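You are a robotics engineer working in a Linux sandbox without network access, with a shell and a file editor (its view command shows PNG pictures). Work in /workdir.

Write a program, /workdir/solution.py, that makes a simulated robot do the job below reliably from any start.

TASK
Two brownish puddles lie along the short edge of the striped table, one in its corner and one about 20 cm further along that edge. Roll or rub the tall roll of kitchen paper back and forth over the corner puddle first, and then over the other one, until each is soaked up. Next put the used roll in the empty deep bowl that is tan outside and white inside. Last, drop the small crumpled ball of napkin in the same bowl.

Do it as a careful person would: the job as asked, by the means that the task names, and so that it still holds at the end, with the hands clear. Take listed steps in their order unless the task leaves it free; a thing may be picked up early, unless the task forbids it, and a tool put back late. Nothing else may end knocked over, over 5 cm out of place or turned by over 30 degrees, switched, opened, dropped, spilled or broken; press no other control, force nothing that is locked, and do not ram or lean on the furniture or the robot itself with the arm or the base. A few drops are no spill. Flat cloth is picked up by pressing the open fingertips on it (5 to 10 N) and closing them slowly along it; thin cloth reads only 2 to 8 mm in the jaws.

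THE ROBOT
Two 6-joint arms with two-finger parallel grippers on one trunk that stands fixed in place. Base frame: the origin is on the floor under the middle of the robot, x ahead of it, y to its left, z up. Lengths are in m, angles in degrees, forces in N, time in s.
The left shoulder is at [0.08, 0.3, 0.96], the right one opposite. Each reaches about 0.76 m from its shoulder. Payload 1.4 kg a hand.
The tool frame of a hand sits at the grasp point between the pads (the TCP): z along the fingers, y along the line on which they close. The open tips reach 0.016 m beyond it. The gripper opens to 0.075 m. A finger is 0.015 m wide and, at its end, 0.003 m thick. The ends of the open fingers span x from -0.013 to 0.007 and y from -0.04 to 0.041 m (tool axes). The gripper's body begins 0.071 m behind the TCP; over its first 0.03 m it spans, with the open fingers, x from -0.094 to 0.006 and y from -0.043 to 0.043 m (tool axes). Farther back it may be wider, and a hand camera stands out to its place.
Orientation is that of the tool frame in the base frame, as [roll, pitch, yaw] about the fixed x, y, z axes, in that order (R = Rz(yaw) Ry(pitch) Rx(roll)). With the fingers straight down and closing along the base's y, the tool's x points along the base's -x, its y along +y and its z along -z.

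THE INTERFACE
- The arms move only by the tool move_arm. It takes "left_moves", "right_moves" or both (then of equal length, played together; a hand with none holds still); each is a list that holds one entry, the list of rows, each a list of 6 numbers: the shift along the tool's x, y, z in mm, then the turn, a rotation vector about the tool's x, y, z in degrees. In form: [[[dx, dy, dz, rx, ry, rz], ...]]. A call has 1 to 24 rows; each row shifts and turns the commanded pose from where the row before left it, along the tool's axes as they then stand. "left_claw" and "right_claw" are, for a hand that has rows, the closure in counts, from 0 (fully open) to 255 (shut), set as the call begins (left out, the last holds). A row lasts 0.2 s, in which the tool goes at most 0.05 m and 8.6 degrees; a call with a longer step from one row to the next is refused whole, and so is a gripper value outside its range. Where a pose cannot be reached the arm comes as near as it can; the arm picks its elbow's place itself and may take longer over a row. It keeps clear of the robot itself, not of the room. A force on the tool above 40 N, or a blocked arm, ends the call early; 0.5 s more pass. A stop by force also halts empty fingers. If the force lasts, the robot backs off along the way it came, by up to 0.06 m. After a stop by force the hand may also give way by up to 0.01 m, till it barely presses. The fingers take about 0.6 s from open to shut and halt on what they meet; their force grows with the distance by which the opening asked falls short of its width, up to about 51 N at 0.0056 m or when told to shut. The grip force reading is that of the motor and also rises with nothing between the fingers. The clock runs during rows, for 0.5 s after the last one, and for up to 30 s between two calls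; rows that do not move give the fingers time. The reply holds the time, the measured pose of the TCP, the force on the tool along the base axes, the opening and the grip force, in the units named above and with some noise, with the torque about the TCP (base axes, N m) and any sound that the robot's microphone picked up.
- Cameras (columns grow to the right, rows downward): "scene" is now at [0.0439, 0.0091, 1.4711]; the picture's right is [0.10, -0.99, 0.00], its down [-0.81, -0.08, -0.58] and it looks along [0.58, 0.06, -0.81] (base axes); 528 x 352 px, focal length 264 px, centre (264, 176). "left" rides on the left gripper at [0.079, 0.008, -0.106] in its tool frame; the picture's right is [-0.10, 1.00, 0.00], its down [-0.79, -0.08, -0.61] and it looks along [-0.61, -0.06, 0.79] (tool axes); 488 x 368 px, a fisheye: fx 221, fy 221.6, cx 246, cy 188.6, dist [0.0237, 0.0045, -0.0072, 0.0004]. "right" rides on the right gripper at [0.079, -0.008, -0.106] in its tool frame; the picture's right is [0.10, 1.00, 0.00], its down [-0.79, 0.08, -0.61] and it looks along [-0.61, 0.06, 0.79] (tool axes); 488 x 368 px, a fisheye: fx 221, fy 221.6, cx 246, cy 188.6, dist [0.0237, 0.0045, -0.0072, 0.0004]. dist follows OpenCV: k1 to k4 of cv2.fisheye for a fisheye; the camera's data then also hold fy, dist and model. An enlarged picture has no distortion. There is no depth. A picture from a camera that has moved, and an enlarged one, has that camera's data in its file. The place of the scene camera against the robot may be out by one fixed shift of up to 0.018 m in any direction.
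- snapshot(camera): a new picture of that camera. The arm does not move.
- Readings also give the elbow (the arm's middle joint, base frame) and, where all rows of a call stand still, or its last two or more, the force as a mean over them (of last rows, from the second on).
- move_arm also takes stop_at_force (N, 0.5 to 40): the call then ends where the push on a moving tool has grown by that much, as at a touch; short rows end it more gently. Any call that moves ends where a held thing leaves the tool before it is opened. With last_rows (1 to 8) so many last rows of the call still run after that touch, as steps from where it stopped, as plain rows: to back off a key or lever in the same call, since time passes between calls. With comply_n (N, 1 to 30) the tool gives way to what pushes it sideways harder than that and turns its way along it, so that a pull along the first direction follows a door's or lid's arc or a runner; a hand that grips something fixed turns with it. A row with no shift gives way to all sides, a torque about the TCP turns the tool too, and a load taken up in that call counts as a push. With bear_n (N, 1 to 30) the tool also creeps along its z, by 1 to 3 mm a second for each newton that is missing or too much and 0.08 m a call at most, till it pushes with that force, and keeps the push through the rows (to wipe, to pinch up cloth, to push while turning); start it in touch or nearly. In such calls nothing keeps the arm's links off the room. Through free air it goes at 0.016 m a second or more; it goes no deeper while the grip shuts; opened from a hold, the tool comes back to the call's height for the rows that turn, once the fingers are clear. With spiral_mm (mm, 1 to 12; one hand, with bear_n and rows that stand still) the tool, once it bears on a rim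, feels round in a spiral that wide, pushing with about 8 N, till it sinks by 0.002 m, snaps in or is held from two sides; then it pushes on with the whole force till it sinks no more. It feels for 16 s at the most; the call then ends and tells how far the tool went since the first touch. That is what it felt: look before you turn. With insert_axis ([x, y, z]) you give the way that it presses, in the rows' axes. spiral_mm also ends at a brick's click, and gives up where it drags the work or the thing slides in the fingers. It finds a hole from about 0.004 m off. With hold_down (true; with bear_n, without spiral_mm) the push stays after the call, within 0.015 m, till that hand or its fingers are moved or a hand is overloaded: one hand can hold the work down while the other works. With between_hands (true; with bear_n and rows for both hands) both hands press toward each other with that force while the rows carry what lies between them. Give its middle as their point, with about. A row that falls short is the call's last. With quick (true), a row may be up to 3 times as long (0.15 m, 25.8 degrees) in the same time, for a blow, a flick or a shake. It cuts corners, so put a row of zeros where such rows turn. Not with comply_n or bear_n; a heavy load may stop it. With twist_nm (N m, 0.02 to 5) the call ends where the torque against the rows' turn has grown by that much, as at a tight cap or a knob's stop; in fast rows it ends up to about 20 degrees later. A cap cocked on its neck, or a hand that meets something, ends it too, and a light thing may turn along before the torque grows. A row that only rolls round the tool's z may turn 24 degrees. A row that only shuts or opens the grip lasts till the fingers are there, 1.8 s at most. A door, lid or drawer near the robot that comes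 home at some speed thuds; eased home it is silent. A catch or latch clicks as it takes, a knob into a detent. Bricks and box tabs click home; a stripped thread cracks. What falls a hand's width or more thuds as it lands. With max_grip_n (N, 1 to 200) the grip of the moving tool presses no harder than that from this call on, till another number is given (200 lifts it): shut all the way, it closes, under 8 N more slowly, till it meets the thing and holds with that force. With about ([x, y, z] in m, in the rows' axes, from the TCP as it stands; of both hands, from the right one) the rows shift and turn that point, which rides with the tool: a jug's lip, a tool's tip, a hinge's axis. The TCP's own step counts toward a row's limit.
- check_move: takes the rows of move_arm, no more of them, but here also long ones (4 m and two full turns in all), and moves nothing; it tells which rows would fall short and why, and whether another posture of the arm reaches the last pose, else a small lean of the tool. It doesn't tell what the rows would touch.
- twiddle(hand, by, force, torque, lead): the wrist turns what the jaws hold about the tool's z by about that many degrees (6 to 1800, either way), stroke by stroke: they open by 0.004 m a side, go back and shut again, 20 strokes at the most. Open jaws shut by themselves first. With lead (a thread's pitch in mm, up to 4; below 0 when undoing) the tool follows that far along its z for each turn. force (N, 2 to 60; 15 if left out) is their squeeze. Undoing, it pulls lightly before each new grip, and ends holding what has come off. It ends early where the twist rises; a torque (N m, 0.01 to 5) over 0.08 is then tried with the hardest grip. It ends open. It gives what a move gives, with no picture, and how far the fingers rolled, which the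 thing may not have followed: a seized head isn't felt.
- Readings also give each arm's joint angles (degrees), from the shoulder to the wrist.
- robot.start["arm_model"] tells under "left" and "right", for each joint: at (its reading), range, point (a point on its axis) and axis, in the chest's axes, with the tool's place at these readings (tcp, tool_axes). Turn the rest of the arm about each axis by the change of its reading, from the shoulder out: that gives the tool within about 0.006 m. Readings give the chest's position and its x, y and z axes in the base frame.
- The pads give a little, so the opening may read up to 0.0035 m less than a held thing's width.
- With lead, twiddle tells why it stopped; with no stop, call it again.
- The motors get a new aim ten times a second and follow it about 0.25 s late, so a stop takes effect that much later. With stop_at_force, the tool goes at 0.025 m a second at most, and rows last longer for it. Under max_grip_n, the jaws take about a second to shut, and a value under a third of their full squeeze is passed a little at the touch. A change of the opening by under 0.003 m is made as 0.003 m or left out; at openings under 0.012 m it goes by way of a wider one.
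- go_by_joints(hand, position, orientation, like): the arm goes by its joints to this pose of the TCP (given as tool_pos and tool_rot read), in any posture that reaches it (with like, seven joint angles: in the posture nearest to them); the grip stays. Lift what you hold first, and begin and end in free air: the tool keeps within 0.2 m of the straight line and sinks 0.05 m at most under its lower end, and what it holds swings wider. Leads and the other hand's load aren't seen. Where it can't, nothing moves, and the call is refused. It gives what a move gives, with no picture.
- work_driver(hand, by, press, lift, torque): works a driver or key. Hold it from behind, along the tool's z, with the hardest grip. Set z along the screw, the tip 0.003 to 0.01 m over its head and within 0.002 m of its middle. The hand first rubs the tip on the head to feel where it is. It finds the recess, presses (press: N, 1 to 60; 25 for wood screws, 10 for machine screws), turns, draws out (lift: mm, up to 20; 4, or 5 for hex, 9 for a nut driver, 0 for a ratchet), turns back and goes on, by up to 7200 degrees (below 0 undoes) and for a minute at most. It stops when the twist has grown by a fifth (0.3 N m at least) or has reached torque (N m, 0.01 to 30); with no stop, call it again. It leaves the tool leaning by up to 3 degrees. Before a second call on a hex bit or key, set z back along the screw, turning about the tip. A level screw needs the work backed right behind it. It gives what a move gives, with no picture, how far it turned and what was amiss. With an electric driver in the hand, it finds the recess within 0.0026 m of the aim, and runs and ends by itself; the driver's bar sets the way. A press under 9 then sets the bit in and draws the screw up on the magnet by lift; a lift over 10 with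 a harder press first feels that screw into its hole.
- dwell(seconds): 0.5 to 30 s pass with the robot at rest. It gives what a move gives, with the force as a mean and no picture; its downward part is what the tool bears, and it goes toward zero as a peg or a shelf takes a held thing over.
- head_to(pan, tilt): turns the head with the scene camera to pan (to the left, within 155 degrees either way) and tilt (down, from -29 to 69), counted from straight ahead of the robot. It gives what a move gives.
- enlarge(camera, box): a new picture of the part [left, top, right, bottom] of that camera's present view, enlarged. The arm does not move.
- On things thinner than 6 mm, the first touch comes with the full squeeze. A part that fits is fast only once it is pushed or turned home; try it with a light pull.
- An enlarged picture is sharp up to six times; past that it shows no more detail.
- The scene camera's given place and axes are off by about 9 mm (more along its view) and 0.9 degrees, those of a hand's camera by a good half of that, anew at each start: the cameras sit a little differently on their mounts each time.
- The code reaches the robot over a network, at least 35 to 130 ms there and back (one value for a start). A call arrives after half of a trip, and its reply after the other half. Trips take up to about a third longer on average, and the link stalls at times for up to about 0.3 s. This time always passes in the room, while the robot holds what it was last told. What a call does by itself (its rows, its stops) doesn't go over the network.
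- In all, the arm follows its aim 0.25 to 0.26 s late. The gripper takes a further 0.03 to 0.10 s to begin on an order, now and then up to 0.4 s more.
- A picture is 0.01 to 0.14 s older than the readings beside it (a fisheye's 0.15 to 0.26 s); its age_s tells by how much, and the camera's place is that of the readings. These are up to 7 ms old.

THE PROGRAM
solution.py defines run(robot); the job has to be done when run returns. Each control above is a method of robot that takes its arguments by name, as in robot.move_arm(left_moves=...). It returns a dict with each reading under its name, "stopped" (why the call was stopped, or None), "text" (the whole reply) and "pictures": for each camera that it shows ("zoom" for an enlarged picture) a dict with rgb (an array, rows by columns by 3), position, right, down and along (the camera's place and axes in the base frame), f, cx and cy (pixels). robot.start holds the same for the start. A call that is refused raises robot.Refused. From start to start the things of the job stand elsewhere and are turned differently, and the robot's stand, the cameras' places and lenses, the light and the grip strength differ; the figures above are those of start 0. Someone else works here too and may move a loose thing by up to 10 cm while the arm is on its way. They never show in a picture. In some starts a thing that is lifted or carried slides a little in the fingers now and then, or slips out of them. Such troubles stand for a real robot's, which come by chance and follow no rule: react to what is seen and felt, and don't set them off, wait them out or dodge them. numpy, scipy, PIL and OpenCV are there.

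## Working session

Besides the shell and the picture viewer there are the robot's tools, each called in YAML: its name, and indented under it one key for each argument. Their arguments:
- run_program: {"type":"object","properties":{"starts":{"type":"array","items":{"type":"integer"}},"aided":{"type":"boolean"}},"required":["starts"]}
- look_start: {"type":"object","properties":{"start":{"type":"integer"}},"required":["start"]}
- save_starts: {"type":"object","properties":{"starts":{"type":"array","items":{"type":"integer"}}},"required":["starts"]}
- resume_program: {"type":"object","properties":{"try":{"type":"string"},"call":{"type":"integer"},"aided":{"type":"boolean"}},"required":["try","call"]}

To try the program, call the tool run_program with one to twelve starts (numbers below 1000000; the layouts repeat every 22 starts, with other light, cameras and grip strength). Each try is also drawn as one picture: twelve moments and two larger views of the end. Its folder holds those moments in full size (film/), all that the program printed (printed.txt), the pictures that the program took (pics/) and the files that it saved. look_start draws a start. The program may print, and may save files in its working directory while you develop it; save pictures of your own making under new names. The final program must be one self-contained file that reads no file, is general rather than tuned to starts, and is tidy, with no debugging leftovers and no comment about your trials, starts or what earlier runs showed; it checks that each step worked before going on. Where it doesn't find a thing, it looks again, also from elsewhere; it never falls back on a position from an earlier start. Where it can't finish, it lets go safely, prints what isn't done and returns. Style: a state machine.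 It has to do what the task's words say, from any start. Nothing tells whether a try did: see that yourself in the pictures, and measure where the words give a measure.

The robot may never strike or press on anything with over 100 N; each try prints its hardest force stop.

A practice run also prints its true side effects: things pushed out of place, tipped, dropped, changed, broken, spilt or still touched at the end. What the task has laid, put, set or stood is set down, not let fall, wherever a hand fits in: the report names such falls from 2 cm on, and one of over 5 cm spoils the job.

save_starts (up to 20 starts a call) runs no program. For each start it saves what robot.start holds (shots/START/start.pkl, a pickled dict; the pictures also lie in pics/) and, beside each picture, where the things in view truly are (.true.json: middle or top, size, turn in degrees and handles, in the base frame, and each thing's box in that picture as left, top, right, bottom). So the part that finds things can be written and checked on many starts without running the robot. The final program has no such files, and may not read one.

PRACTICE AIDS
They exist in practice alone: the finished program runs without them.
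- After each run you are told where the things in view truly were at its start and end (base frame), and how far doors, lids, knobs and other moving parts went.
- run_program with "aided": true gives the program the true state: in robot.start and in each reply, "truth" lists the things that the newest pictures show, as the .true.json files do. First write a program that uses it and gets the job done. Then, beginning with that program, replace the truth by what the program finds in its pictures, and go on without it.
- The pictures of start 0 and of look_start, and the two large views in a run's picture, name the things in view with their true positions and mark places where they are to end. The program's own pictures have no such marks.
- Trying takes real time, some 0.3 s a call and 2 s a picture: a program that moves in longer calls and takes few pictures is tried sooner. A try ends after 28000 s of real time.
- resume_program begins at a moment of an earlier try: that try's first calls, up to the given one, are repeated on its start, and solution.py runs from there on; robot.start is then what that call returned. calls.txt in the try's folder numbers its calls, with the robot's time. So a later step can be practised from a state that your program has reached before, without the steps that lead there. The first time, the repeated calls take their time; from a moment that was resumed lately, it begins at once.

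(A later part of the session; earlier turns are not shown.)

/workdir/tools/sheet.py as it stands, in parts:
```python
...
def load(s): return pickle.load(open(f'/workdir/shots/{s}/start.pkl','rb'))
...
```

View /workdir/view/sheet_a.png

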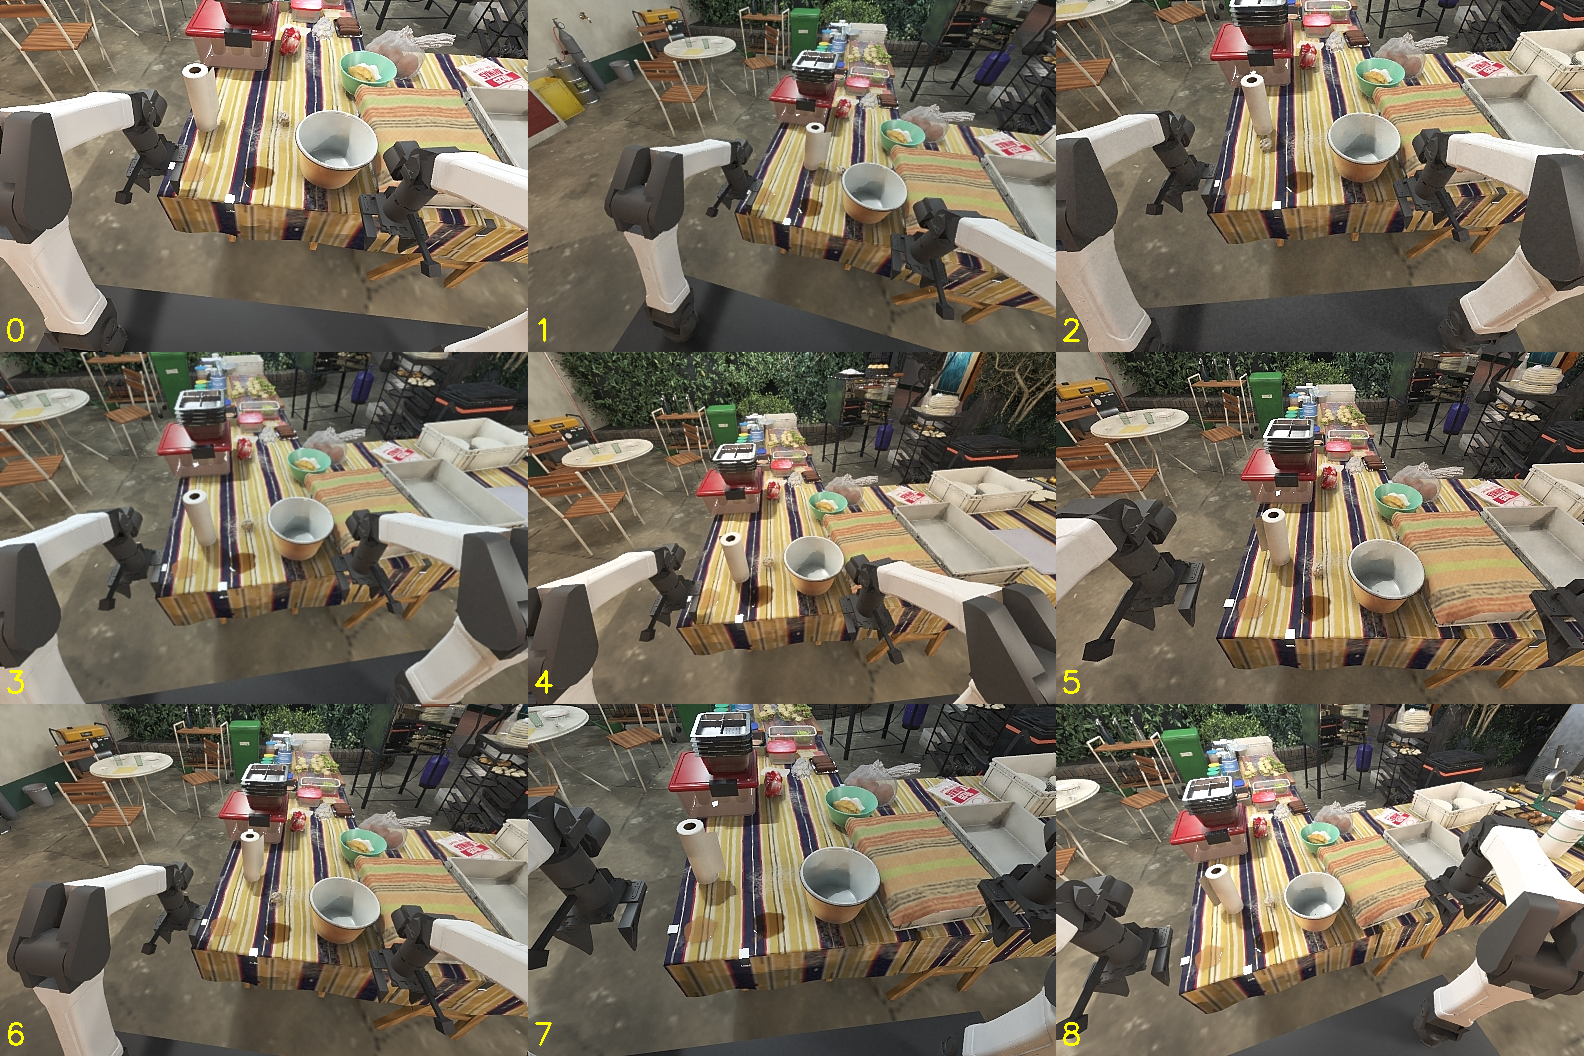

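View /workdir/view/sheet_b.png

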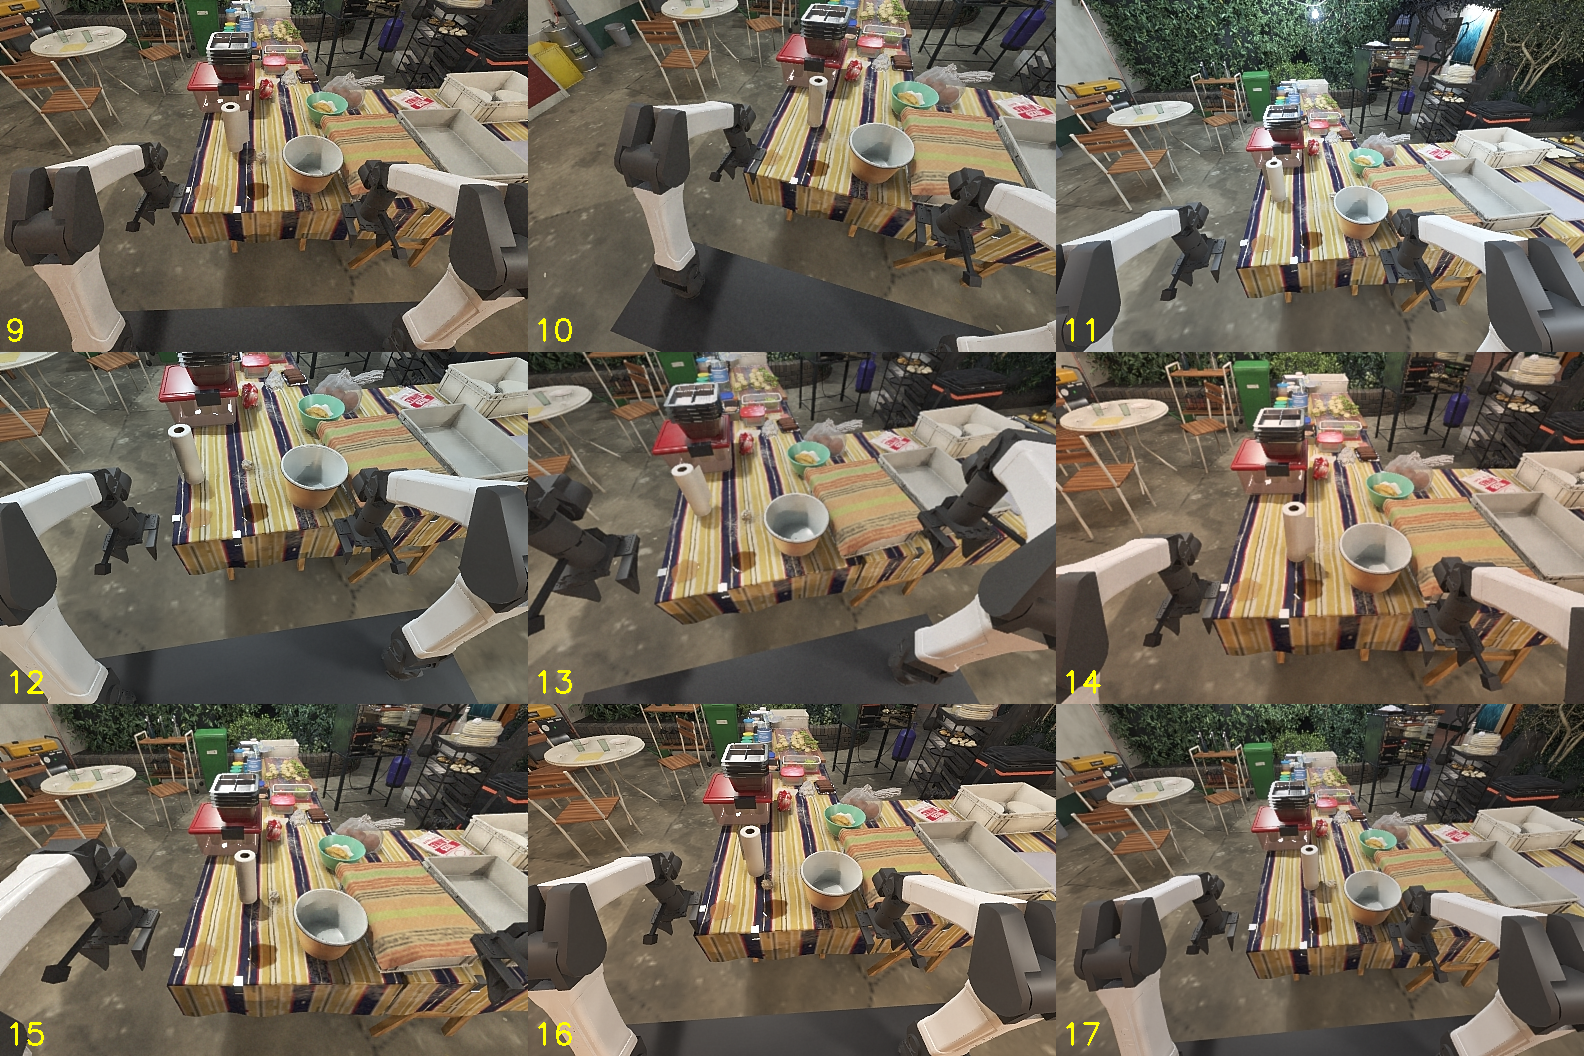

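```bash
cd /workdir; cat > solution.py <<'E'
import numpy as np
def run(robot):
    print(robot.start.get('truth'))
    print([m for m in dir(robot) if not m.startswith('_')])
    r=robot.head_to(pan=5,tilt=50)
    print(r['text'])
    p=robot.snapshot(camera='scene')
    print(p['text'])
    r=robot.enlarge(camera='scene',box=[132,88,396,264])
    print(r['text'], {k:(v if k!='rgb' else v.shape) for k,v in r['pictures']['zoom'].items()})
    r=robot.enlarge(camera='scene',box=[160,140,292,228])
    print(r['text'], {k:(v if k!='rgb' else v.shape) for k,v in r['pictures']['zoom'].items()})
    r=robot.enlarge(camera='scene',box=[180,80,312,168])
    r=robot.enlarge(camera='scene',box=[260,100,392,188])
E
python3 - <<'E'
import pickle
for s in range(12):
    d=pickle.load(open(f'/workdir/shots/{s}/start.pkl','rb'))
    for c,p in d['pictures'].items():
        print(s,c,p['position'],p['f'],p['cx'],p['cy'],p['rgb'].shape, p.get('dist'))
E
```

```text
0 scene [0.0439 0.0091 1.4711] 263.9 264.0 176.0 (352, 528, 3) None
0 right [ 0.2192 -0.2519  0.9906] 221.0 246.0 188.6 (368, 488, 3) [ 0.0237  0.0045 -0.0072  0.0004]
0 left [0.3163 0.3073 0.9978] 221.0 246.0 188.6 (368, 488, 3) [ 0.0237  0.0045 -0.0072  0.0004]
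1 scene [0.0504 0.0248 1.4822] 203.1 264.0 176.0 (352, 528, 3) None
1 right [ 0.2177 -0.2535  0.9913] 221.0 246.0 188.6 (368, 488, 3) [ 0.0237  0.0045 -0.0072  0.0004]
1 left [0.3155 0.3084 0.9942] 221.0 246.0 188.6 (368, 488, 3) [ 0.0237  0.0045 -0.0072  0.0004]
2 scene [ 0.0466 -0.0079  1.4739] 244.9 264.0 176.0 (352, 528, 3) None
2 right [ 0.2278 -0.3091  0.9906] 221.0 246.0 188.6 (368, 488, 3) [ 0.0237  0.0045 -0.0072  0.0004]
2 left [0.317  0.3071 0.9903] 221.0 246.0 188.6 (368, 488, 3) [ 0.0237  0.0045 -0.0072  0.0004]
3 scene [ 0.0534 -0.0131  1.4832] 224.8 264.0 176.0 (352, 528, 3) None
3 right [ 0.2259 -0.3085  0.9906] 221.0 246.0 188.6 (368, 488, 3) [ 0.0237  0.0045 -0.0072  0.0004]
3 left [0.3179 0.3072 0.9913] 221.0 246.0 188.6 (368, 488, 3) [ 0.0237  0.0045 -0.0072  0.0004]
4 scene [ 0.0633 -0.0108  1.4988] 204.0 264.0 176.0 (352, 528, 3) None
4 right [ 0.2202 -0.2536  0.9909] 221.0 246.0 188.6 (368, 488, 3) [ 0.0237  0.0045 -0.0072  0.0004]
4 left [0.3168 0.3078 0.9919] 221.0 246.0 188.6 (368, 488, 3) [ 0.0237  0.0045 -0.0072  0.0004]
5 scene [6.1300e-02 1.2000e-03 1.4942e+00] 230.6 264.0 176.0 (352, 528, 3) None
5 right [ 0.1578 -0.4682  1.141 ] 221.0 246.0 188.6 (368, 488, 3) [ 0.0237  0.0045 -0.0072  0.0004]
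5 left [0.2249 0.3073 1.1392] 221.0 246.0 188.6 (368, 488, 3) [ 0.0237  0.0045 -0.0072  0.0004]
6 scene [0.0583 0.0132 1.4905] 223.9 264.0 176.0 (352, 528, 3) None
6 right [ 0.2275 -0.3071  0.9906] 221.0 246.0 188.6 (368, 488, 3) [ 0.0237  0.0045 -0.0072  0.0004]
6 left [0.3161 0.3075 0.9954] 221.0 246.0 188.6 (368, 488, 3) [ 0.0237  0.0045 -0.0072  0.0004]
7 scene [ 0.0511 -0.0119  1.4798] 265.0 264.0 176.0 (352, 528, 3) None
7 right [ 0.1559 -0.4699  1.1414] 221.0 246.0 188.6 (368, 488, 3) [ 0.0237  0.0045 -0.0072  0.0004]
7 left [0.2276 0.3079 1.1391] 221.0 246.0 188.6 (368, 488, 3) [ 0.0237  0.0045 -0.0072  0.0004]
8 scene [ 0.0515 -0.0313  1.4863] 205.1 264.0 176.0 (352, 528, 3) None
8 right [ 0.1571 -0.4684  1.1403] 221.0 246.0 188.6 (368, 488, 3) [ 0.0237  0.0045 -0.0072  0.0004]
8 left [0.2261 0.308  1.1394] 221.0 246.0 188.6 (368, 488, 3) [ 0.0237  0.0045 -0.0072  0.0004]
9 scene [ 0.0524 -0.0041  1.4807] 223.1 264.0 176.0 (352, 528, 3) None
9 right [ 0.2268 -0.3071  0.9904] 221.0 246.0 188.6 (368, 488, 3) [ 0.0237  0.0045 -0.0072  0.0004]
9 left [0.3184 0.3069 0.991 ] 221.0 246.0 188.6 (368, 488, 3) [ 0.0237  0.0045 -0.0072  0.0004]
10 scene [0.0417 0.0235 1.4715] 208.4 264.0 176.0 (352, 528, 3) None
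10 right [ 0.2273 -0.3086  0.9908] 221.0 246.0 188.6 (368, 488, 3) [ 0.0237  0.0045 -0.0072  0.0004]
10 left [0.3168 0.307  0.9911] 221.0 246.0 188.6 (368, 488, 3) [ 0.0237  0.0045 -0.0072  0.0004]
11 scene [ 0.0656 -0.0139  1.5044] 198.1 264.0 176.0 (352, 528, 3) None
11 right [ 0.2271 -0.3073  0.9909] 221.0 246.0 188.6 (368, 488, 3) [ 0.0237  0.0045 -0.0072  0.0004]
11 left [0.317  0.3089 0.9917] 221.0 246.0 188.6 (368, 488, 3) [ 0.0237  0.0045 -0.0072  0.0004]
```

run_program:
  starts: [0]
  aided: true

```text
start 0: the program ran to its end; ended at 1 s after 6 calls; force stops 0; side effects: none; picture: runs/004_start0/film.png
truly, at the start (base frame, m): kitchen roll middle [0.679, 0.254, 0.949], turned 12.0 degrees; enamel bowl middle [0.54, -0.13, 0.915], turned -90.0 degrees; crumpled napkin middle [0.723, 0.008, 0.87], turned -10.0 degrees; dough crate middle [0.625, -0.395, 0.896], turned -86.0 degrees; dough crate lid middle [0.625, -0.395, 0.945], turned -86.0 degrees; striped cloth middle [0.628, -0.39, 0.946], its own corners [[0.397, -0.237, 0.933], [0.433, -0.57, 0.925], [0.843, -0.539, 0.928], [0.814, -0.223, 0.908]], 92% lying open
truly, at the end (base frame, m): kitchen roll middle [0.679, 0.254, 0.949], turned 12.0 degrees; enamel bowl middle [0.54, -0.13, 0.915], turned -90.0 degrees; crumpled napkin middle [0.723, 0.008, 0.87], turned -10.0 degrees; dough crate middle [0.625, -0.395, 0.896], turned -86.0 degrees; dough crate lid middle [0.625, -0.395, 0.945], turned -86.0 degrees; striped cloth middle [0.628, -0.39, 0.946], its own corners [[0.397, -0.237, 0.933], [0.433, -0.57, 0.925], [0.843, -0.539, 0.928], [0.814, -0.223, 0.908]], 92% lying open
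[{'name': 'kitchen roll', 'centre': [0.679, 0.254, 0.949], 'size': [0.068, 0.068, 0.198], 'yaw': 12.0, 'tilt': 0, 'foot_top_z': [0.85, 1.048]}, {'name': 'enamel bowl', 'centre': [0.54, -0.13, 0.915], 'size': [0.2, 0.195, 0.13], 'yaw': -90.0, 'tilt': 0, 'foot_top_z': [0.85, 0.98]}, {'name': 'crumpled napkin', 'centre': [0.723, 0.008, 0.87], 'size': [0.05, 0.04, 0.04], 'yaw': -10.0, 'tilt': 0, 'foot_top_z': [0.85, 0.89]}, {'name': 'dough crate', 'centre': [0.625, -0.395, 0.896], 'size': [0.276, 0.366, 0.092], 'yaw': -86.0, 'tilt': 0, 'foot_top_z': [0.85, 0.942]}, {'name': 'dough crate lid', 'centre': [0.625, -0.395, 0.945], 'size': [0.29, 0.38, 0.006], 'yaw': -86.0, 'tilt': 0, 'foot_top_z': [0.942, 0.948]}, {'name': 'striped cloth', 'centre': [0.628, -0.39, 0.946], 'corners': [[0.843, -0.539, 0.928], [0.816, -0.224, 0.925], [0.397, -0.237, 0.933], [0.433, -0.57, 0.925]], 'top_z': 0.951, 'own_corners': [[0.397, -0.237, 0.933], [0.433, -0.57, 0.925], [0.843, -0.539, 0.928], [0.814, -0.223, 0.908]], 'lies_open': 0.92}]
['Refused', 'start']
time_s: 1.1
left_tool_pos: [0.3938, 0.2998, 0.8908]
left_tool_rot: [179.6, -0.6, 179.5]
left_ft_force: [0.2, -0.4, -0.6]
left_ft_torque: [-0.02, 0.0, 0.0]
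left_finger_gap: 0.075
left_finger_force: 0.1
left_joint angles: [0.3, 26.3, 0.0, 92.6, 61.7, 90.4, -0.2]
left_elbow: [0.1969, 0.299, 1.1971]
right_tool_pos: [0.3005, -0.2439, 0.8847]
right_tool_rot: [179.5, 0.3, 179.9]
right_ft_force: [-0.4, -0.6, -0.7]
right_ft_torque: [-0.04, -0.02, 0.01]
right_finger_gap: 0.075
right_finger_force: 0.1
right_joint angles: [10.9, 7.6, 0.0, 118.6, 53.4, 89.6, 11.0]
right_elbow: [0.1141, -0.2897, 1.2219]
chest position: [0.0001, 0.0, 0.9598]
chest axes: [[1.0, 0.0, 0.0], [0.0, 1.0, 0.0], [0.0, 0.0, 1.0]]
head pan, tilt: [5.1, 50.0]
taken
2.00 times; it has an f, cx and cy of its own {'position': array([0.0503, 0.0085, 1.4785]), 'right': array([ 0.0885, -0.9961,  0.    ]), 'down': array([-0.7633, -0.0678, -0.6425]), 'along': array([ 0.64  ,  0.0569, -0.7663]), 'f': 527.8, 'cx': 264.0, 'cy': 176.0, 'age_s': 0.031, 'rgb': (352, 528, 3)}
4.00 times; it has an f, cx and cy of its own {'position': array([0.0503, 0.0085, 1.4785]), 'right': array([ 0.0885, -0.9961,  0.    ]), 'down': array([-0.7632, -0.0678, -0.6425]), 'along': array([ 0.64  ,  0.0569, -0.7663]), 'f': 1055.6, 'cx': 416.0, 'cy': 144.0, 'age_s': 0.047, 'rgb': (352, 528, 3)}
```

```bash
cd /workdir; ls -R runs/004_start0; cat runs/004_start0/calls.txt; python3 -c "
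import cv2,glob,numpy as np
fs=sorted(glob.glob('runs/004_start0/pics/*zoom*.png'));print(fs)
ims=[cv2.resize(cv2.imread(f),None,fx=1.5,fy=1.5) for f in fs]
cv2.imwrite('view/z.png',np.vstack([np.hstack(ims[:2]),np.hstack(ims[2:4])]))"
```

```text
runs/004_start0:
calls.txt
film
film.png
pics
printed.txt
solution.py

runs/004_start0/film:
00_0s.png
01_0s.png
02_0s.png
03_1s.png
04_1s.png
05_1s.png
06_1s.png
07_1s.png
08_1s.png
09_1s.png
10_1s.png
11_1s.png

runs/004_start0/pics:
000_left.json
000_left.png
000_right.json
000_right.png
000_scene.json
000_scene.png
002_scene.json
002_scene.png
003_zoom.json
003_zoom.png
004_zoom.json
004_zoom.png
005_zoom.json
005_zoom.png
006_zoom.json
006_zoom.png
1 1.1 s head_to
2 1.1 s snapshot
3 1.2 s enlarge
4 1.2 s enlarge
5 1.3 s enlarge
6 1.4 s enlarge
['runs/004_start0/pics/003_zoom.png', 'runs/004_start0/pics/004_zoom.png', 'runs/004_start0/pics/005_zoom.png', 'runs/004_start0/pics/006_zoom.png']
```

View /workdir/view/z.png

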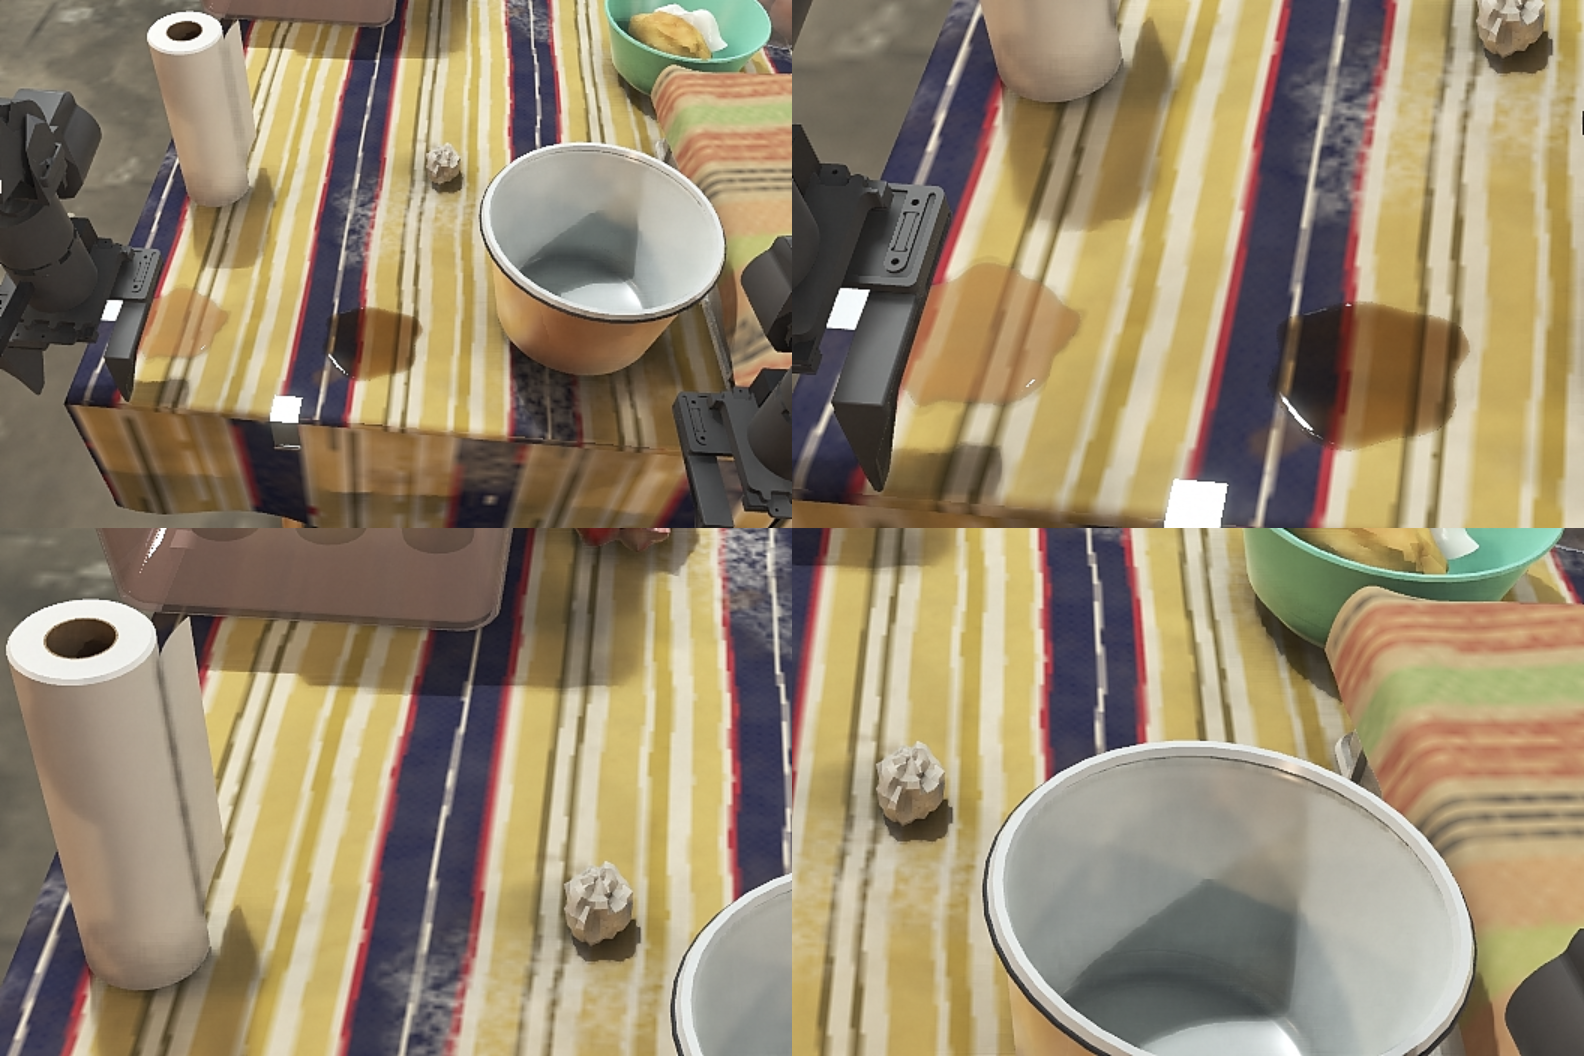

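View /workdir/runs/004_start0/film.png

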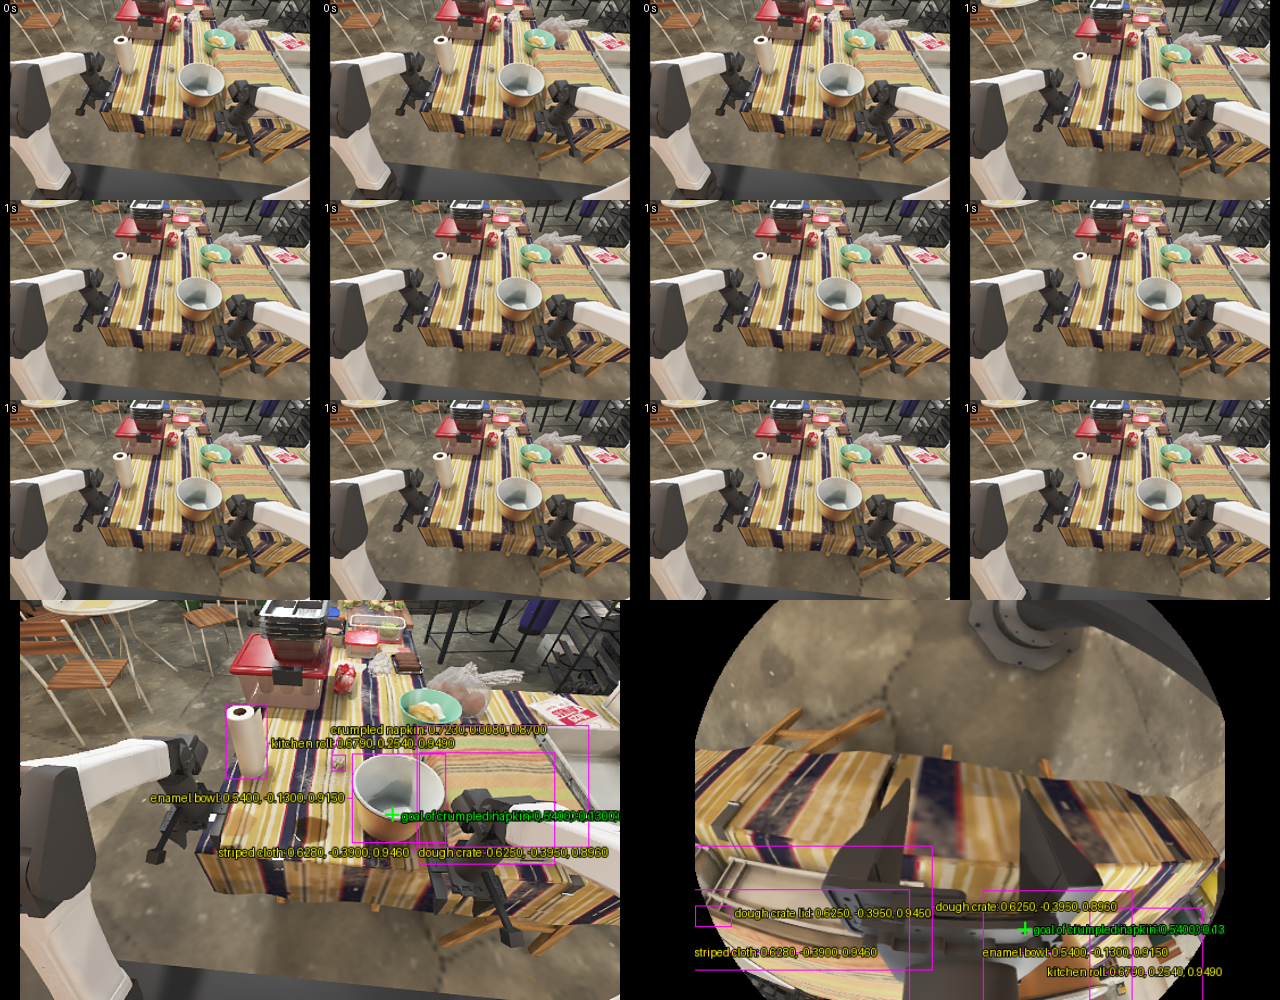

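```bash
cd /workdir; cat > tools/kin.py <<'E'
import numpy as np, pickle, json
from scipy.spatial.transform import Rotation as Rot
class Kin:
    def __init__(s, m, chest=(0,0,0.96)):
        idx=[0,1,3,4,5,6]
        s.at=np.array(m['at'])[idx]; s.rng=np.array(m['range'])[idx]
        s.pt=np.array(m['point'])[idx]+chest; s.ax=np.array(m['axis'])[idx]
        s.ax/=np.linalg.norm(s.ax,axis=1)[:,None]
        s.tcp=np.array(m['tcp'])+chest; s.R=Rot.from_matrix(np.array(m['tool_axes']).T).as_matrix()
    def fk(s,q):
        R=np.eye(3);t=np.zeros(3);pts=[];axs=[]
        for i in range(6):
            pts.append(R@s.pt[i]+t);axs.append(R@s.ax[i])
            Ri=Rot.from_rotvec(s.ax[i]*np.radians(q[i]-s.at[i])).as_matrix()
            t=R@(s.pt[i]-Ri@s.pt[i])+t;R=R@Ri
        return R@s.tcp+t,R@s.R,np.array(pts),np.array(axs)
    def ik(s,p,R,q0=None):
        q=np.array(s.at if q0 is None else q0,float)
        for it in range(100):
            pp,RR,pts,axs=s.fk(q)
            e=np.r_[p-pp,0.2*Rot.from_matrix(R@RR.T).as_rotvec()]
            if np.linalg.norm(e)<1e-4:break
            J=np.vstack([np.cross(axs,pp-pts).T,0.2*axs.T])
            dq=J.T@np.linalg.solve(J@J.T+1e-4*np.eye(6),e)
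            dq*=min(1,0.3/np.abs(dq).max())
            lo=s.rng[:,0].copy();lo[2]=14
            q=np.clip(q+np.degrees(dq),lo,s.rng[:,1])
        return q,np.linalg.norm(e)
def frame(yaw,pitch,roll=0):
    # pitch 0 = fingers level, 90 = down
    R0=np.array([[0,0,1],[0,1,0],[-1,0,0.]])
    return Rot.from_euler('ZY',[yaw,pitch],degrees=True).as_matrix()@R0@Rot.from_euler('z',roll,degrees=True).as_matrix()
def truth(s):
    return {x['name']:x for x in json.load(open(f'/workdir/shots/{s}/pics/000_scene.true.json'))['things']}
if __name__=='__main__':
    d=pickle.load(open('/workdir/shots/0/start.pkl','rb'))
    K={h:Kin(d['arm_model'][h]) for h in('left','right')}
    print(frame(0,90).round(2))
    for s in range(22):
        T=truth(s);o=f'{s:2d} '
        for name,z,hands in(('kitchen roll',1.01,['left']),('crumpled napkin',0.87,['left','right'])):
            c=np.array(T[name]['centre']);c[2]=z
            for h in hands:
                v=c[:2]-K[h].pt[0][:2];yaw=np.degrees(np.arctan2(v[1],v[0]))
                ok=[p for p in range(-10,91,5) if K[h].ik(c,frame(yaw,p))[1]<1e-3]
                b=np.array(T['enamel bowl']['centre'][:2])-c[:2];u=v/np.linalg.norm(v)
                o+=f"| {name[:4]} {h[0]} r={np.linalg.norm(v):.3f} yaw={yaw:4.0f} pitch {min(ok) if ok else None}..{max(ok) if ok else None} bowl({b@u:.2f},{u[0]*b[1]-u[1]*b[0]:.2f})"
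        print(o)
    for p in ([0.41,0.23],[0.41,0.04],[0.46,0.23],[0.51,0.13],[0.51,-0.06]):
      for z in (0.885,1.0):
        c=np.r_[p,z];v=c[:2]-K['left'].pt[0][:2];yaw=np.degrees(np.arctan2(v[1],v[0]))
        ok=[q for q in range(-10,121,5) if K['left'].ik(c,frame(yaw,q))[1]<1e-3];print(c,min(ok),max(ok))
    for s in range(22):
      for z in (1.0,1.1):
        c=np.array(truth(s)['enamel bowl']['centre']);c[2]=z
        v=c[:2]-K['left'].pt[0][:2];yaw=np.degrees(np.arctan2(v[1],v[0]))
        ok=[q for q in range(-10,121,5) if K['left'].ik(c,frame(yaw,q))[1]<1e-3];print(s,c,np.linalg.norm(v).round(3),ok[:1],ok[-1:],end=' ')
      print()
E
python3 tools/kin.py
```

```text
[[-1.  0.  0.]
 [ 0.  1.  0.]
 [-0.  0. -1.]]
 0 | kitc l r=0.621 yaw=  -4 pitch -10..40 bowl(-0.11,-0.39)| crum l r=0.724 yaw= -24 pitch -10..25 bowl(-0.11,-0.20)| crum r r=0.731 yaw=  25 pitch -10..25 bowl(-0.22,-0.05)
 1 | kitc l r=0.679 yaw= -17 pitch -10..25 bowl(-0.09,-0.27)| crum l r=0.712 yaw= -28 pitch -10..30 bowl(-0.09,-0.16)| crum r r=0.686 yaw=  23 pitch -10..35 bowl(-0.18,-0.03)
 2 | kitc l r=0.692 yaw= -14 pitch -10..25 bowl(-0.11,-0.35)| crum l r=0.606 yaw= -17 pitch -10..55 bowl(-0.01,-0.32)| crum r r=0.716 yaw=  36 pitch -10..30 bowl(-0.26,-0.19)
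 3 | kitc l r=0.569 yaw= -17 pitch -10..50 bowl(0.03,-0.32)| crum l r=0.661 yaw= -29 pitch -10..45 bowl(-0.01,-0.19)| crum r r=0.647 yaw=  26 pitch -10..45 bowl(-0.16,-0.10)
 4 | kitc l r=0.544 yaw= -17 pitch -10..55 bowl(0.04,-0.27)| crum l r=0.625 yaw= -25 pitch -10..50 bowl(-0.01,-0.19)| crum r r=0.657 yaw=  31 pitch -10..45 bowl(-0.16,-0.10)
 5 | kitc l r=0.587 yaw= -16 pitch -10..45 bowl(-0.04,-0.34)| crum l r=0.582 yaw= -30 pitch -5..60 bowl(0.03,-0.20)| crum r r=0.589 yaw=  31 pitch -5..60 bowl(-0.16,-0.12)
 6 | kitc l r=0.709 yaw= -13 pitch -10..20 bowl(-0.13,-0.36)| crum l r=0.631 yaw= -26 pitch -10..50 bowl(0.01,-0.23)| crum r r=0.657 yaw=  30 pitch -10..45 bowl(-0.18,-0.14)
 7 | kitc l r=0.584 yaw= -10 pitch -10..50 bowl(-0.08,-0.40)| crum l r=0.708 yaw= -37 pitch -10..30 bowl(-0.08,-0.12)| crum r r=0.588 yaw=  17 pitch -5..60 bowl(-0.14,-0.01)
 8 | kitc l r=0.579 yaw= -14 pitch -10..50 bowl(-0.06,-0.32)| crum l r=0.598 yaw= -27 pitch -5..60 bowl(-0.02,-0.19)| crum r r=0.625 yaw=  32 pitch -10..50 bowl(-0.17,-0.08)
 9 | kitc l r=0.746 yaw= -15 pitch -10..10 bowl(-0.11,-0.32)| crum l r=0.708 yaw= -26 pitch -10..30 bowl(-0.02,-0.20)| crum r r=0.702 yaw=  25 pitch -10..30 bowl(-0.17,-0.11)
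10 | kitc l r=0.753 yaw= -13 pitch -10..5 bowl(-0.14,-0.30)| crum l r=0.785 yaw= -27 pitch None..None bowl(-0.12,-0.14)| crum r r=0.738 yaw=  19 pitch -10..20 bowl(-0.18,-0.01)
11 | kitc l r=0.761 yaw= -15 pitch -10..0 bowl(-0.11,-0.37)| crum l r=0.838 yaw= -33 pitch None..None bowl(-0.10,-0.15)| crum r r=0.714 yaw=  11 pitch -10..30 bowl(-0.18,-0.03)
12 | kitc l r=0.681 yaw= -12 pitch -10..25 bowl(-0.06,-0.41)| crum l r=0.768 yaw= -26 pitch -10..5 bowl(-0.06,-0.25)| crum r r=0.742 yaw=  21 pitch -10..20 bowl(-0.22,-0.13)
13 | kitc l r=0.653 yaw=  -8 pitch -10..35 bowl(-0.17,-0.37)| crum l r=0.628 yaw= -25 pitch -10..50 bowl(-0.06,-0.21)| crum r r=0.662 yaw=  31 pitch -10..45 bowl(-0.20,-0.07)
14 | kitc l r=0.668 yaw= -22 pitch -10..30 bowl(0.00,-0.25)| crum l r=0.746 yaw= -20 pitch -10..20 bowl(-0.08,-0.27)| crum r r=0.781 yaw=  26 pitch None..None bowl(-0.25,-0.13)
15 | kitc l r=0.662 yaw= -21 pitch -10..30 bowl(-0.09,-0.30)| crum l r=0.695 yaw= -28 pitch -10..35 bowl(-0.09,-0.22)| crum r r=0.669 yaw=  24 pitch -10..40 bowl(-0.23,-0.06)
16 | kitc l r=0.651 yaw= -19 pitch -10..35 bowl(-0.04,-0.30)| crum l r=0.586 yaw= -26 pitch -5..60 bowl(0.06,-0.22)| crum r r=0.627 yaw=  33 pitch -10..50 bowl(-0.16,-0.16)
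17 | kitc l r=0.720 yaw= -26 pitch -10..15 bowl(-0.06,-0.27)| crum l r=0.751 yaw= -33 pitch -10..15 bowl(-0.06,-0.19)| crum r r=0.661 yaw=  17 pitch -10..45 bowl(-0.18,-0.07)
18 | kitc l r=0.716 yaw= -25 pitch -10..20 bowl(-0.06,-0.27)| crum l r=0.753 yaw= -34 pitch -10..15 bowl(-0.06,-0.17)| crum r r=0.650 yaw=  16 pitch -10..45 bowl(-0.17,-0.07)
19 | kitc l r=0.758 yaw= -13 pitch -10..5 bowl(-0.14,-0.30)| crum l r=0.669 yaw= -22 pitch -10..40 bowl(-0.02,-0.20)| crum r r=0.713 yaw=  29 pitch -10..30 bowl(-0.17,-0.11)
20 | kitc l r=0.596 yaw=  -9 pitch -10..45 bowl(-0.05,-0.35)| crum l r=0.644 yaw= -19 pitch -10..45 bowl(-0.05,-0.25)| crum r r=0.719 yaw=  32 pitch -10..25 bowl(-0.22,-0.11)
21 | kitc l r=0.744 yaw= -26 pitch -10..10 bowl(-0.06,-0.20)| crum l r=0.655 yaw= -28 pitch -10..45 bowl(0.04,-0.17)| crum r r=0.646 yaw=  27 pitch -10..45 bowl(-0.12,-0.13)
[0.41  0.23  0.885] 10 105
[0.41 0.23 1.  ] -10 85
[0.41  0.04  0.885] 5 90
[0.41 0.04 1.  ] -10 75
[0.46  0.23  0.885] 10 100
[0.46 0.23 1.  ] -10 80
[0.51  0.13  0.885] 5 85
[0.51 0.13 1.  ] -10 70
[ 0.51  -0.06   0.885] -5 60
[ 0.51 -0.06  1.  ] -10 50
0 [ 0.54 -0.13  1.  ] 0.644 [-10] [35] 0 [ 0.54 -0.13  1.1 ] 0.644 [-10] [25] 
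1 [ 0.54 -0.13  1.  ] 0.644 [-10] [35] 1 [ 0.54 -0.13  1.1 ] 0.644 [-10] [25] 
2 [ 0.54 -0.18  1.  ] 0.679 [-10] [30] 2 [ 0.54 -0.18  1.1 ] 0.679 [-10] [15] 
3 [ 0.54 -0.18  1.  ] 0.679 [-10] [30] 3 [ 0.54 -0.18  1.1 ] 0.679 [-10] [15] 
4 [ 0.54 -0.13  1.  ] 0.644 [-10] [35] 4 [ 0.54 -0.13  1.1 ] 0.644 [-10] [25] 
5 [ 0.49 -0.18  1.  ] 0.644 [-10] [35] 5 [ 0.49 -0.18  1.1 ] 0.644 [-10] [25] 
6 [ 0.54 -0.18  1.  ] 0.679 [-10] [30] 6 [ 0.54 -0.18  1.1 ] 0.679 [-10] [15] 
7 [ 0.49 -0.18  1.  ] 0.644 [-10] [35] 7 [ 0.49 -0.18  1.1 ] 0.644 [-10] [25] 
8 [ 0.49 -0.13  1.  ] 0.608 [-10] [45] 8 [ 0.49 -0.13  1.1 ] 0.608 [-10] [30] 
9 [ 0.59 -0.18  1.  ] 0.715 [-10] [20] 9 [ 0.59 -0.18  1.1 ] 0.715 [-10] [5] 
10 [ 0.59 -0.13  1.  ] 0.682 [-10] [30] 10 [ 0.59 -0.13  1.1 ] 0.682 [-10] [15] 
11 [ 0.59 -0.23  1.  ] 0.75 [-10] [10] 11 [ 0.59 -0.23  1.1 ] 0.75 [-10] [-5] 
12 [ 0.59 -0.23  1.  ] 0.75 [-10] [10] 12 [ 0.59 -0.23  1.1 ] 0.75 [-10] [-5] 
13 [ 0.49 -0.13  1.  ] 0.608 [-10] [45] 13 [ 0.49 -0.13  1.1 ] 0.608 [-10] [30] 
14 [ 0.59 -0.18  1.  ] 0.715 [-10] [20] 14 [ 0.59 -0.18  1.1 ] 0.715 [-10] [5] 
15 [ 0.49 -0.18  1.  ] 0.644 [-10] [35] 15 [ 0.49 -0.18  1.1 ] 0.644 [-10] [25] 
16 [ 0.54 -0.18  1.  ] 0.679 [-10] [30] 16 [ 0.54 -0.18  1.1 ] 0.679 [-10] [15] 
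17 [ 0.54 -0.23  1.  ] 0.715 [-10] [20] 17 [ 0.54 -0.23  1.1 ] 0.715 [-10] [5] 
18 [ 0.54 -0.23  1.  ] 0.715 [-10] [20] 18 [ 0.54 -0.23  1.1 ] 0.715 [-10] [5] 
19 [ 0.59 -0.13  1.  ] 0.682 [-10] [30] 19 [ 0.59 -0.13  1.1 ] 0.682 [-10] [15] 
20 [ 0.54 -0.13  1.  ] 0.644 [-10] [35] 20 [ 0.54 -0.13  1.1 ] 0.644 [-10] [25] 
21 [ 0.59 -0.18  1.  ] 0.715 [-10] [20] 21 [ 0.59 -0.18  1.1 ] 0.715 [-10] [5] 
```

```bash
cd /workdir; cat > solution.py <<'E'
import numpy as np
from scipy.spatial.transform import Rotation as Rot
def frame(yaw,pitch,roll=0):
    R0=np.array([[0,0,1],[0,1,0],[-1,0,0.]])
    return Rot.from_euler('ZY',[yaw,pitch],degrees=True).as_matrix()@R0@Rot.from_euler('z',roll,degrees=True).as_matrix()
def pose(r,h='left'):
    return np.array(r[h+'_tool_pos']),Rot.from_euler('xyz',r[h+'_tool_rot'],degrees=True).as_matrix()
def rows(p0,R0,p1,R1,step=0.04,turn=7):
    rv=Rot.from_matrix(R0.T@R1).as_rotvec()
    n=max(1,int(np.ceil(max(np.linalg.norm(p1-p0)/step,np.degrees(np.linalg.norm(rv))/turn))))
    out=[];R=R0
    for i in range(n):
        out.append([float(x) for x in np.r_[R.T@(p1-p0)/n*1000,np.degrees(rv/n)]]);R=R@Rot.from_rotvec(rv/n).as_matrix()
    return out
def zoom_at(robot,P,k):
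    c=robot.snapshot(camera='scene')['pictures']['scene']
    d=P-c['position'];u=c['cx']+c['f']*(d@c['right'])/(d@c['along']);v=c['cy']+c['f']*(d@c['down'])/(d@c['along'])
    w,h=528/k,352/k
    l=np.clip(u-w/2,0,528-w);t=np.clip(v-h/2,0,352-h)
    return robot.enlarge(camera='scene',box=[int(l),int(t),int(l+w),int(t+h)])
def run(robot):
    p,R=pose(robot.start)
    def show(r,p,R):
        a,b=pose(r);print(r['time_s'],r['stopped'],'err',((a-p)*1000).round(1),np.degrees(Rot.from_matrix(b@R.T).as_rotvec()).round(1),r['left_ft_force'],r['left_joint angles'],list(r.get('pictures',{})))
    def go(p1,R1):
        nonlocal p,R
        rr=rows(p,R,np.array(p1),R1)
        r=robot.move_arm(left_moves=[rr]);p,R=np.array(p1),R1;show(r,p,R);return r
    r=go([0.39,0.3,1.1],frame(0,70));print(r['text'])
    for i in range(3): r=go(p,R)
    for i in range(6): r=go(p+[0,0.002,0],R)
    for i in range(6): r=go(p+[0,-0.002,0],R)
    for i in range(6): r=go(p+[0,0,0.002],R)
    print(robot.check_move(left_moves=[[[0,0,900,0,0,0]]])['text'])
    print(robot.check_move(left_moves=[[[0,0,10,0,0,0]]]))
    robot.head_to(pan=20,tilt=45)
    go([0.45,0.15,1.15],frame(-30,20))
    zoom_at(robot,p-0.1*R[:,2],2)
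    go([0.45,0.15,1.15],frame(-40,20,80))
    zoom_at(robot,p-0.1*R[:,2],2)
    go([0.45,0.15,1.15],frame(-40,20,-80))
    zoom_at(robot,p-0.1*R[:,2],2)
    go([0.4,0.12,1.2],frame(-80,0,0))
    zoom_at(robot,p-0.1*R[:,2],2)
    go([0.4,0.2,1.2],frame(-20,0,0))
    go([0.55,0.262,1.02],frame(-4,10,0))
    robot.snapshot(camera='left')
    go([0.61,0.258,1.02],frame(-4,10,0))
    robot.snapshot(camera='left')
    robot.enlarge(camera='left',box=[124,60,368,244])
    zoom_at(robot,p,3)
    r=robot.go_by_joints(hand='left',position=[0.5,0.27,1.1],orientation=[float(x) for x in Rot.from_matrix(frame(-4,30)).as_euler('xyz',degrees=True)])
    p=np.array([0.5,0.27,1.1]);R=frame(-4,30);show(r,p,R);print(r['text'])
    go(p,R)
E
```

```text
(no output)
```

run_program:
  starts: [0]
  aided: true

```text
start 0: the program ran to its end; ended at 40 s after 47 calls; force stops 0; side effects: none; picture: runs/005_start0/film.png
truly, at the start (base frame, m): kitchen roll middle [0.679, 0.254, 0.949], turned 12.0 degrees; enamel bowl middle [0.54, -0.13, 0.915], turned -90.0 degrees; crumpled napkin middle [0.723, 0.008, 0.87], turned -10.0 degrees; dough crate middle [0.625, -0.395, 0.896], turned -86.0 degrees; dough crate lid middle [0.625, -0.395, 0.945], turned -86.0 degrees; striped cloth middle [0.628, -0.39, 0.946], its own corners [[0.397, -0.237, 0.933], [0.433, -0.57, 0.925], [0.843, -0.539, 0.928], [0.814, -0.223, 0.908]], 92% lying open
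truly, at the end (base frame, m): kitchen roll middle [0.679, 0.254, 0.949], turned 12.0 degrees; enamel bowl middle [0.54, -0.13, 0.915], turned -90.0 degrees; crumpled napkin middle [0.723, 0.008, 0.87], turned -10.0 degrees; dough crate middle [0.625, -0.395, 0.896], turned -86.0 degrees; dough crate lid middle [0.625, -0.395, 0.945], turned -86.0 degrees; striped cloth middle [0.628, -0.39, 0.946], its own corners [[0.397, -0.237, 0.933], [0.433, -0.57, 0.925], [0.843, -0.539, 0.928], [0.814, -0.223, 0.908]], 92% lying open
truly, parts that move: red storage box latch turns from 0 (shut) to 80 (open) degrees: -0 at the start, -0 to -0 on the way, -0 at the end
oot_top_z': [0.85, 0.98]}, {'name': 'crumpled napkin', 'centre': [0.723, 0.008, 0.87], 'size': [0.05, 0.04, 0.04], 'yaw': -10.0, 'tilt': 0, 'foot_top_z': [0.85, 0.89]}, {'name': 'dough crate', 'centre': [0.625, -0.395, 0.896], 'size': [0.276, 0.366, 0.092], 'yaw': -86.0, 'tilt': 0, 'foot_top_z': [0.85, 0.942]}, {'name': 'dough crate lid', 'centre': [0.625, -0.395, 0.945], 'size': [0.29, 0.38, 0.006], 'yaw': -86.0, 'tilt': 0, 'foot_top_z': [0.942, 0.948]}, {'name': 'striped cloth', 'centre': [0.628, -0.39, 0.946], 'corners': [[0.843, -0.539, 0.928], [0.816, -0.224, 0.925], [0.397, -0.237, 0.933], [0.433, -0.57, 0.925]], 'top_z': 0.951, 'own_corners': [[0.397, -0.237, 0.933], [0.433, -0.57, 0.925], [0.843, -0.539, 0.928], [0.814, -0.223, 0.908]], 'lies_open': 0.92}], 'pictures': {}}
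21.1 None err [2.3 2.6 0.4] [0.1 0.7 0.4] [5.3, -1.3, 5.1] [16.1, -11.6, 0.0, 102.0, 20.8, 77.4, -4.6] []
24.1 None err [ 1.8 -1.7 -0.2] [-0.   0.3  0. ] [4.4, -1.5, 3.3] [19.3, -17.2, 0.0, 114.3, 14.5, 70.6, -87.2] []
29.4 None err [ 1.2 -0.2 -0.3] [0.1 0.3 0.1] [4.7, -0.4, 2.4] [3.6, -7.9, 0.0, 106.2, 16.4, 56.2, 65.7] []
32.8 None err [ 1.5  0.3 -0.7] [-0.1  0.3  0.5] [-0.3, 0.4, -0.8] [3.0, -7.3, 0.0, 106.4, -9.5, 13.5, 0.7] []
35.5 None err [1.1 0.2 3.5] [-0.3 -0.3 -0. ] [3.4, 1.5, 3.6] [13.0, -34.0, 0.0, 122.4, 1.2, 82.9, 0.2] []
37.4 None err [-3.8 -3.6 -3.1] [-0.   0.9 -0.4] [-2.4, 0.0, -0.5] [5.1, 3.7, 0.0, 127.8, -30.6, 90.8, 0.3] []
38.4 None err [-1.9 -4.2  2.8] [-0.1 -0.3 -0.3] [-7.2, -0.8, -1.5] [5.0, 15.9, 0.0, 113.0, -29.1, 90.7, 0.2] []
39.7 None err [ 1.  -0.9  1.8] [-0.2 -0.8  0. ] [1.7, -0.5, 1.7] [4.0, -3.4, 0.0, 99.4, 23.3, 89.9, 0.1] []
time_s: 39.7
left_tool_pos: [0.501, 0.2691, 1.1018]
left_tool_rot: [-179.7, 60.8, 176.3]
left_ft_force: [1.7, -0.5, 1.7]
left_ft_torque: [0.0, -0.09, 0.05]
left_finger_gap: 0.075
left_finger_force: 0.2
left_joint angles: [4.0, -3.4, 0.0, 99.4, 23.3, 89.9, 0.1]
left_elbow: [0.064, 0.3001, 1.2242]
right_tool_pos: [0.3005, -0.2438, 0.8847]
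right_tool_rot: [179.5, 0.3, 179.9]
right_ft_force: [-0.9, 0.6, -0.4]
right_ft_torque: [0.03, -0.01, -0.01]
right_finger_gap: 0.075
right_finger_force: 0.1
right_joint angles: [10.9, 7.6, 0.0, 118.6, 53.4, 89.6, 11.0]
right_elbow: [0.1141, -0.2897, 1.2219]
chest position: [0.0001, 0.0, 0.9598]
chest axes: [[1.0, 0.0, 0.0], [0.0, 1.0, 0.0], [0.0, 0.0, 1.0]]
head pan, tilt: [20.0, 45.0]
40.5 None err [ 1.1 -0.9  1.9] [-0.2 -0.8 -0.1] [0.0, -1.0, -1.2] [4.0, -3.4, 0.0, 99.4, 23.3, 89.9, 0.1] []
```

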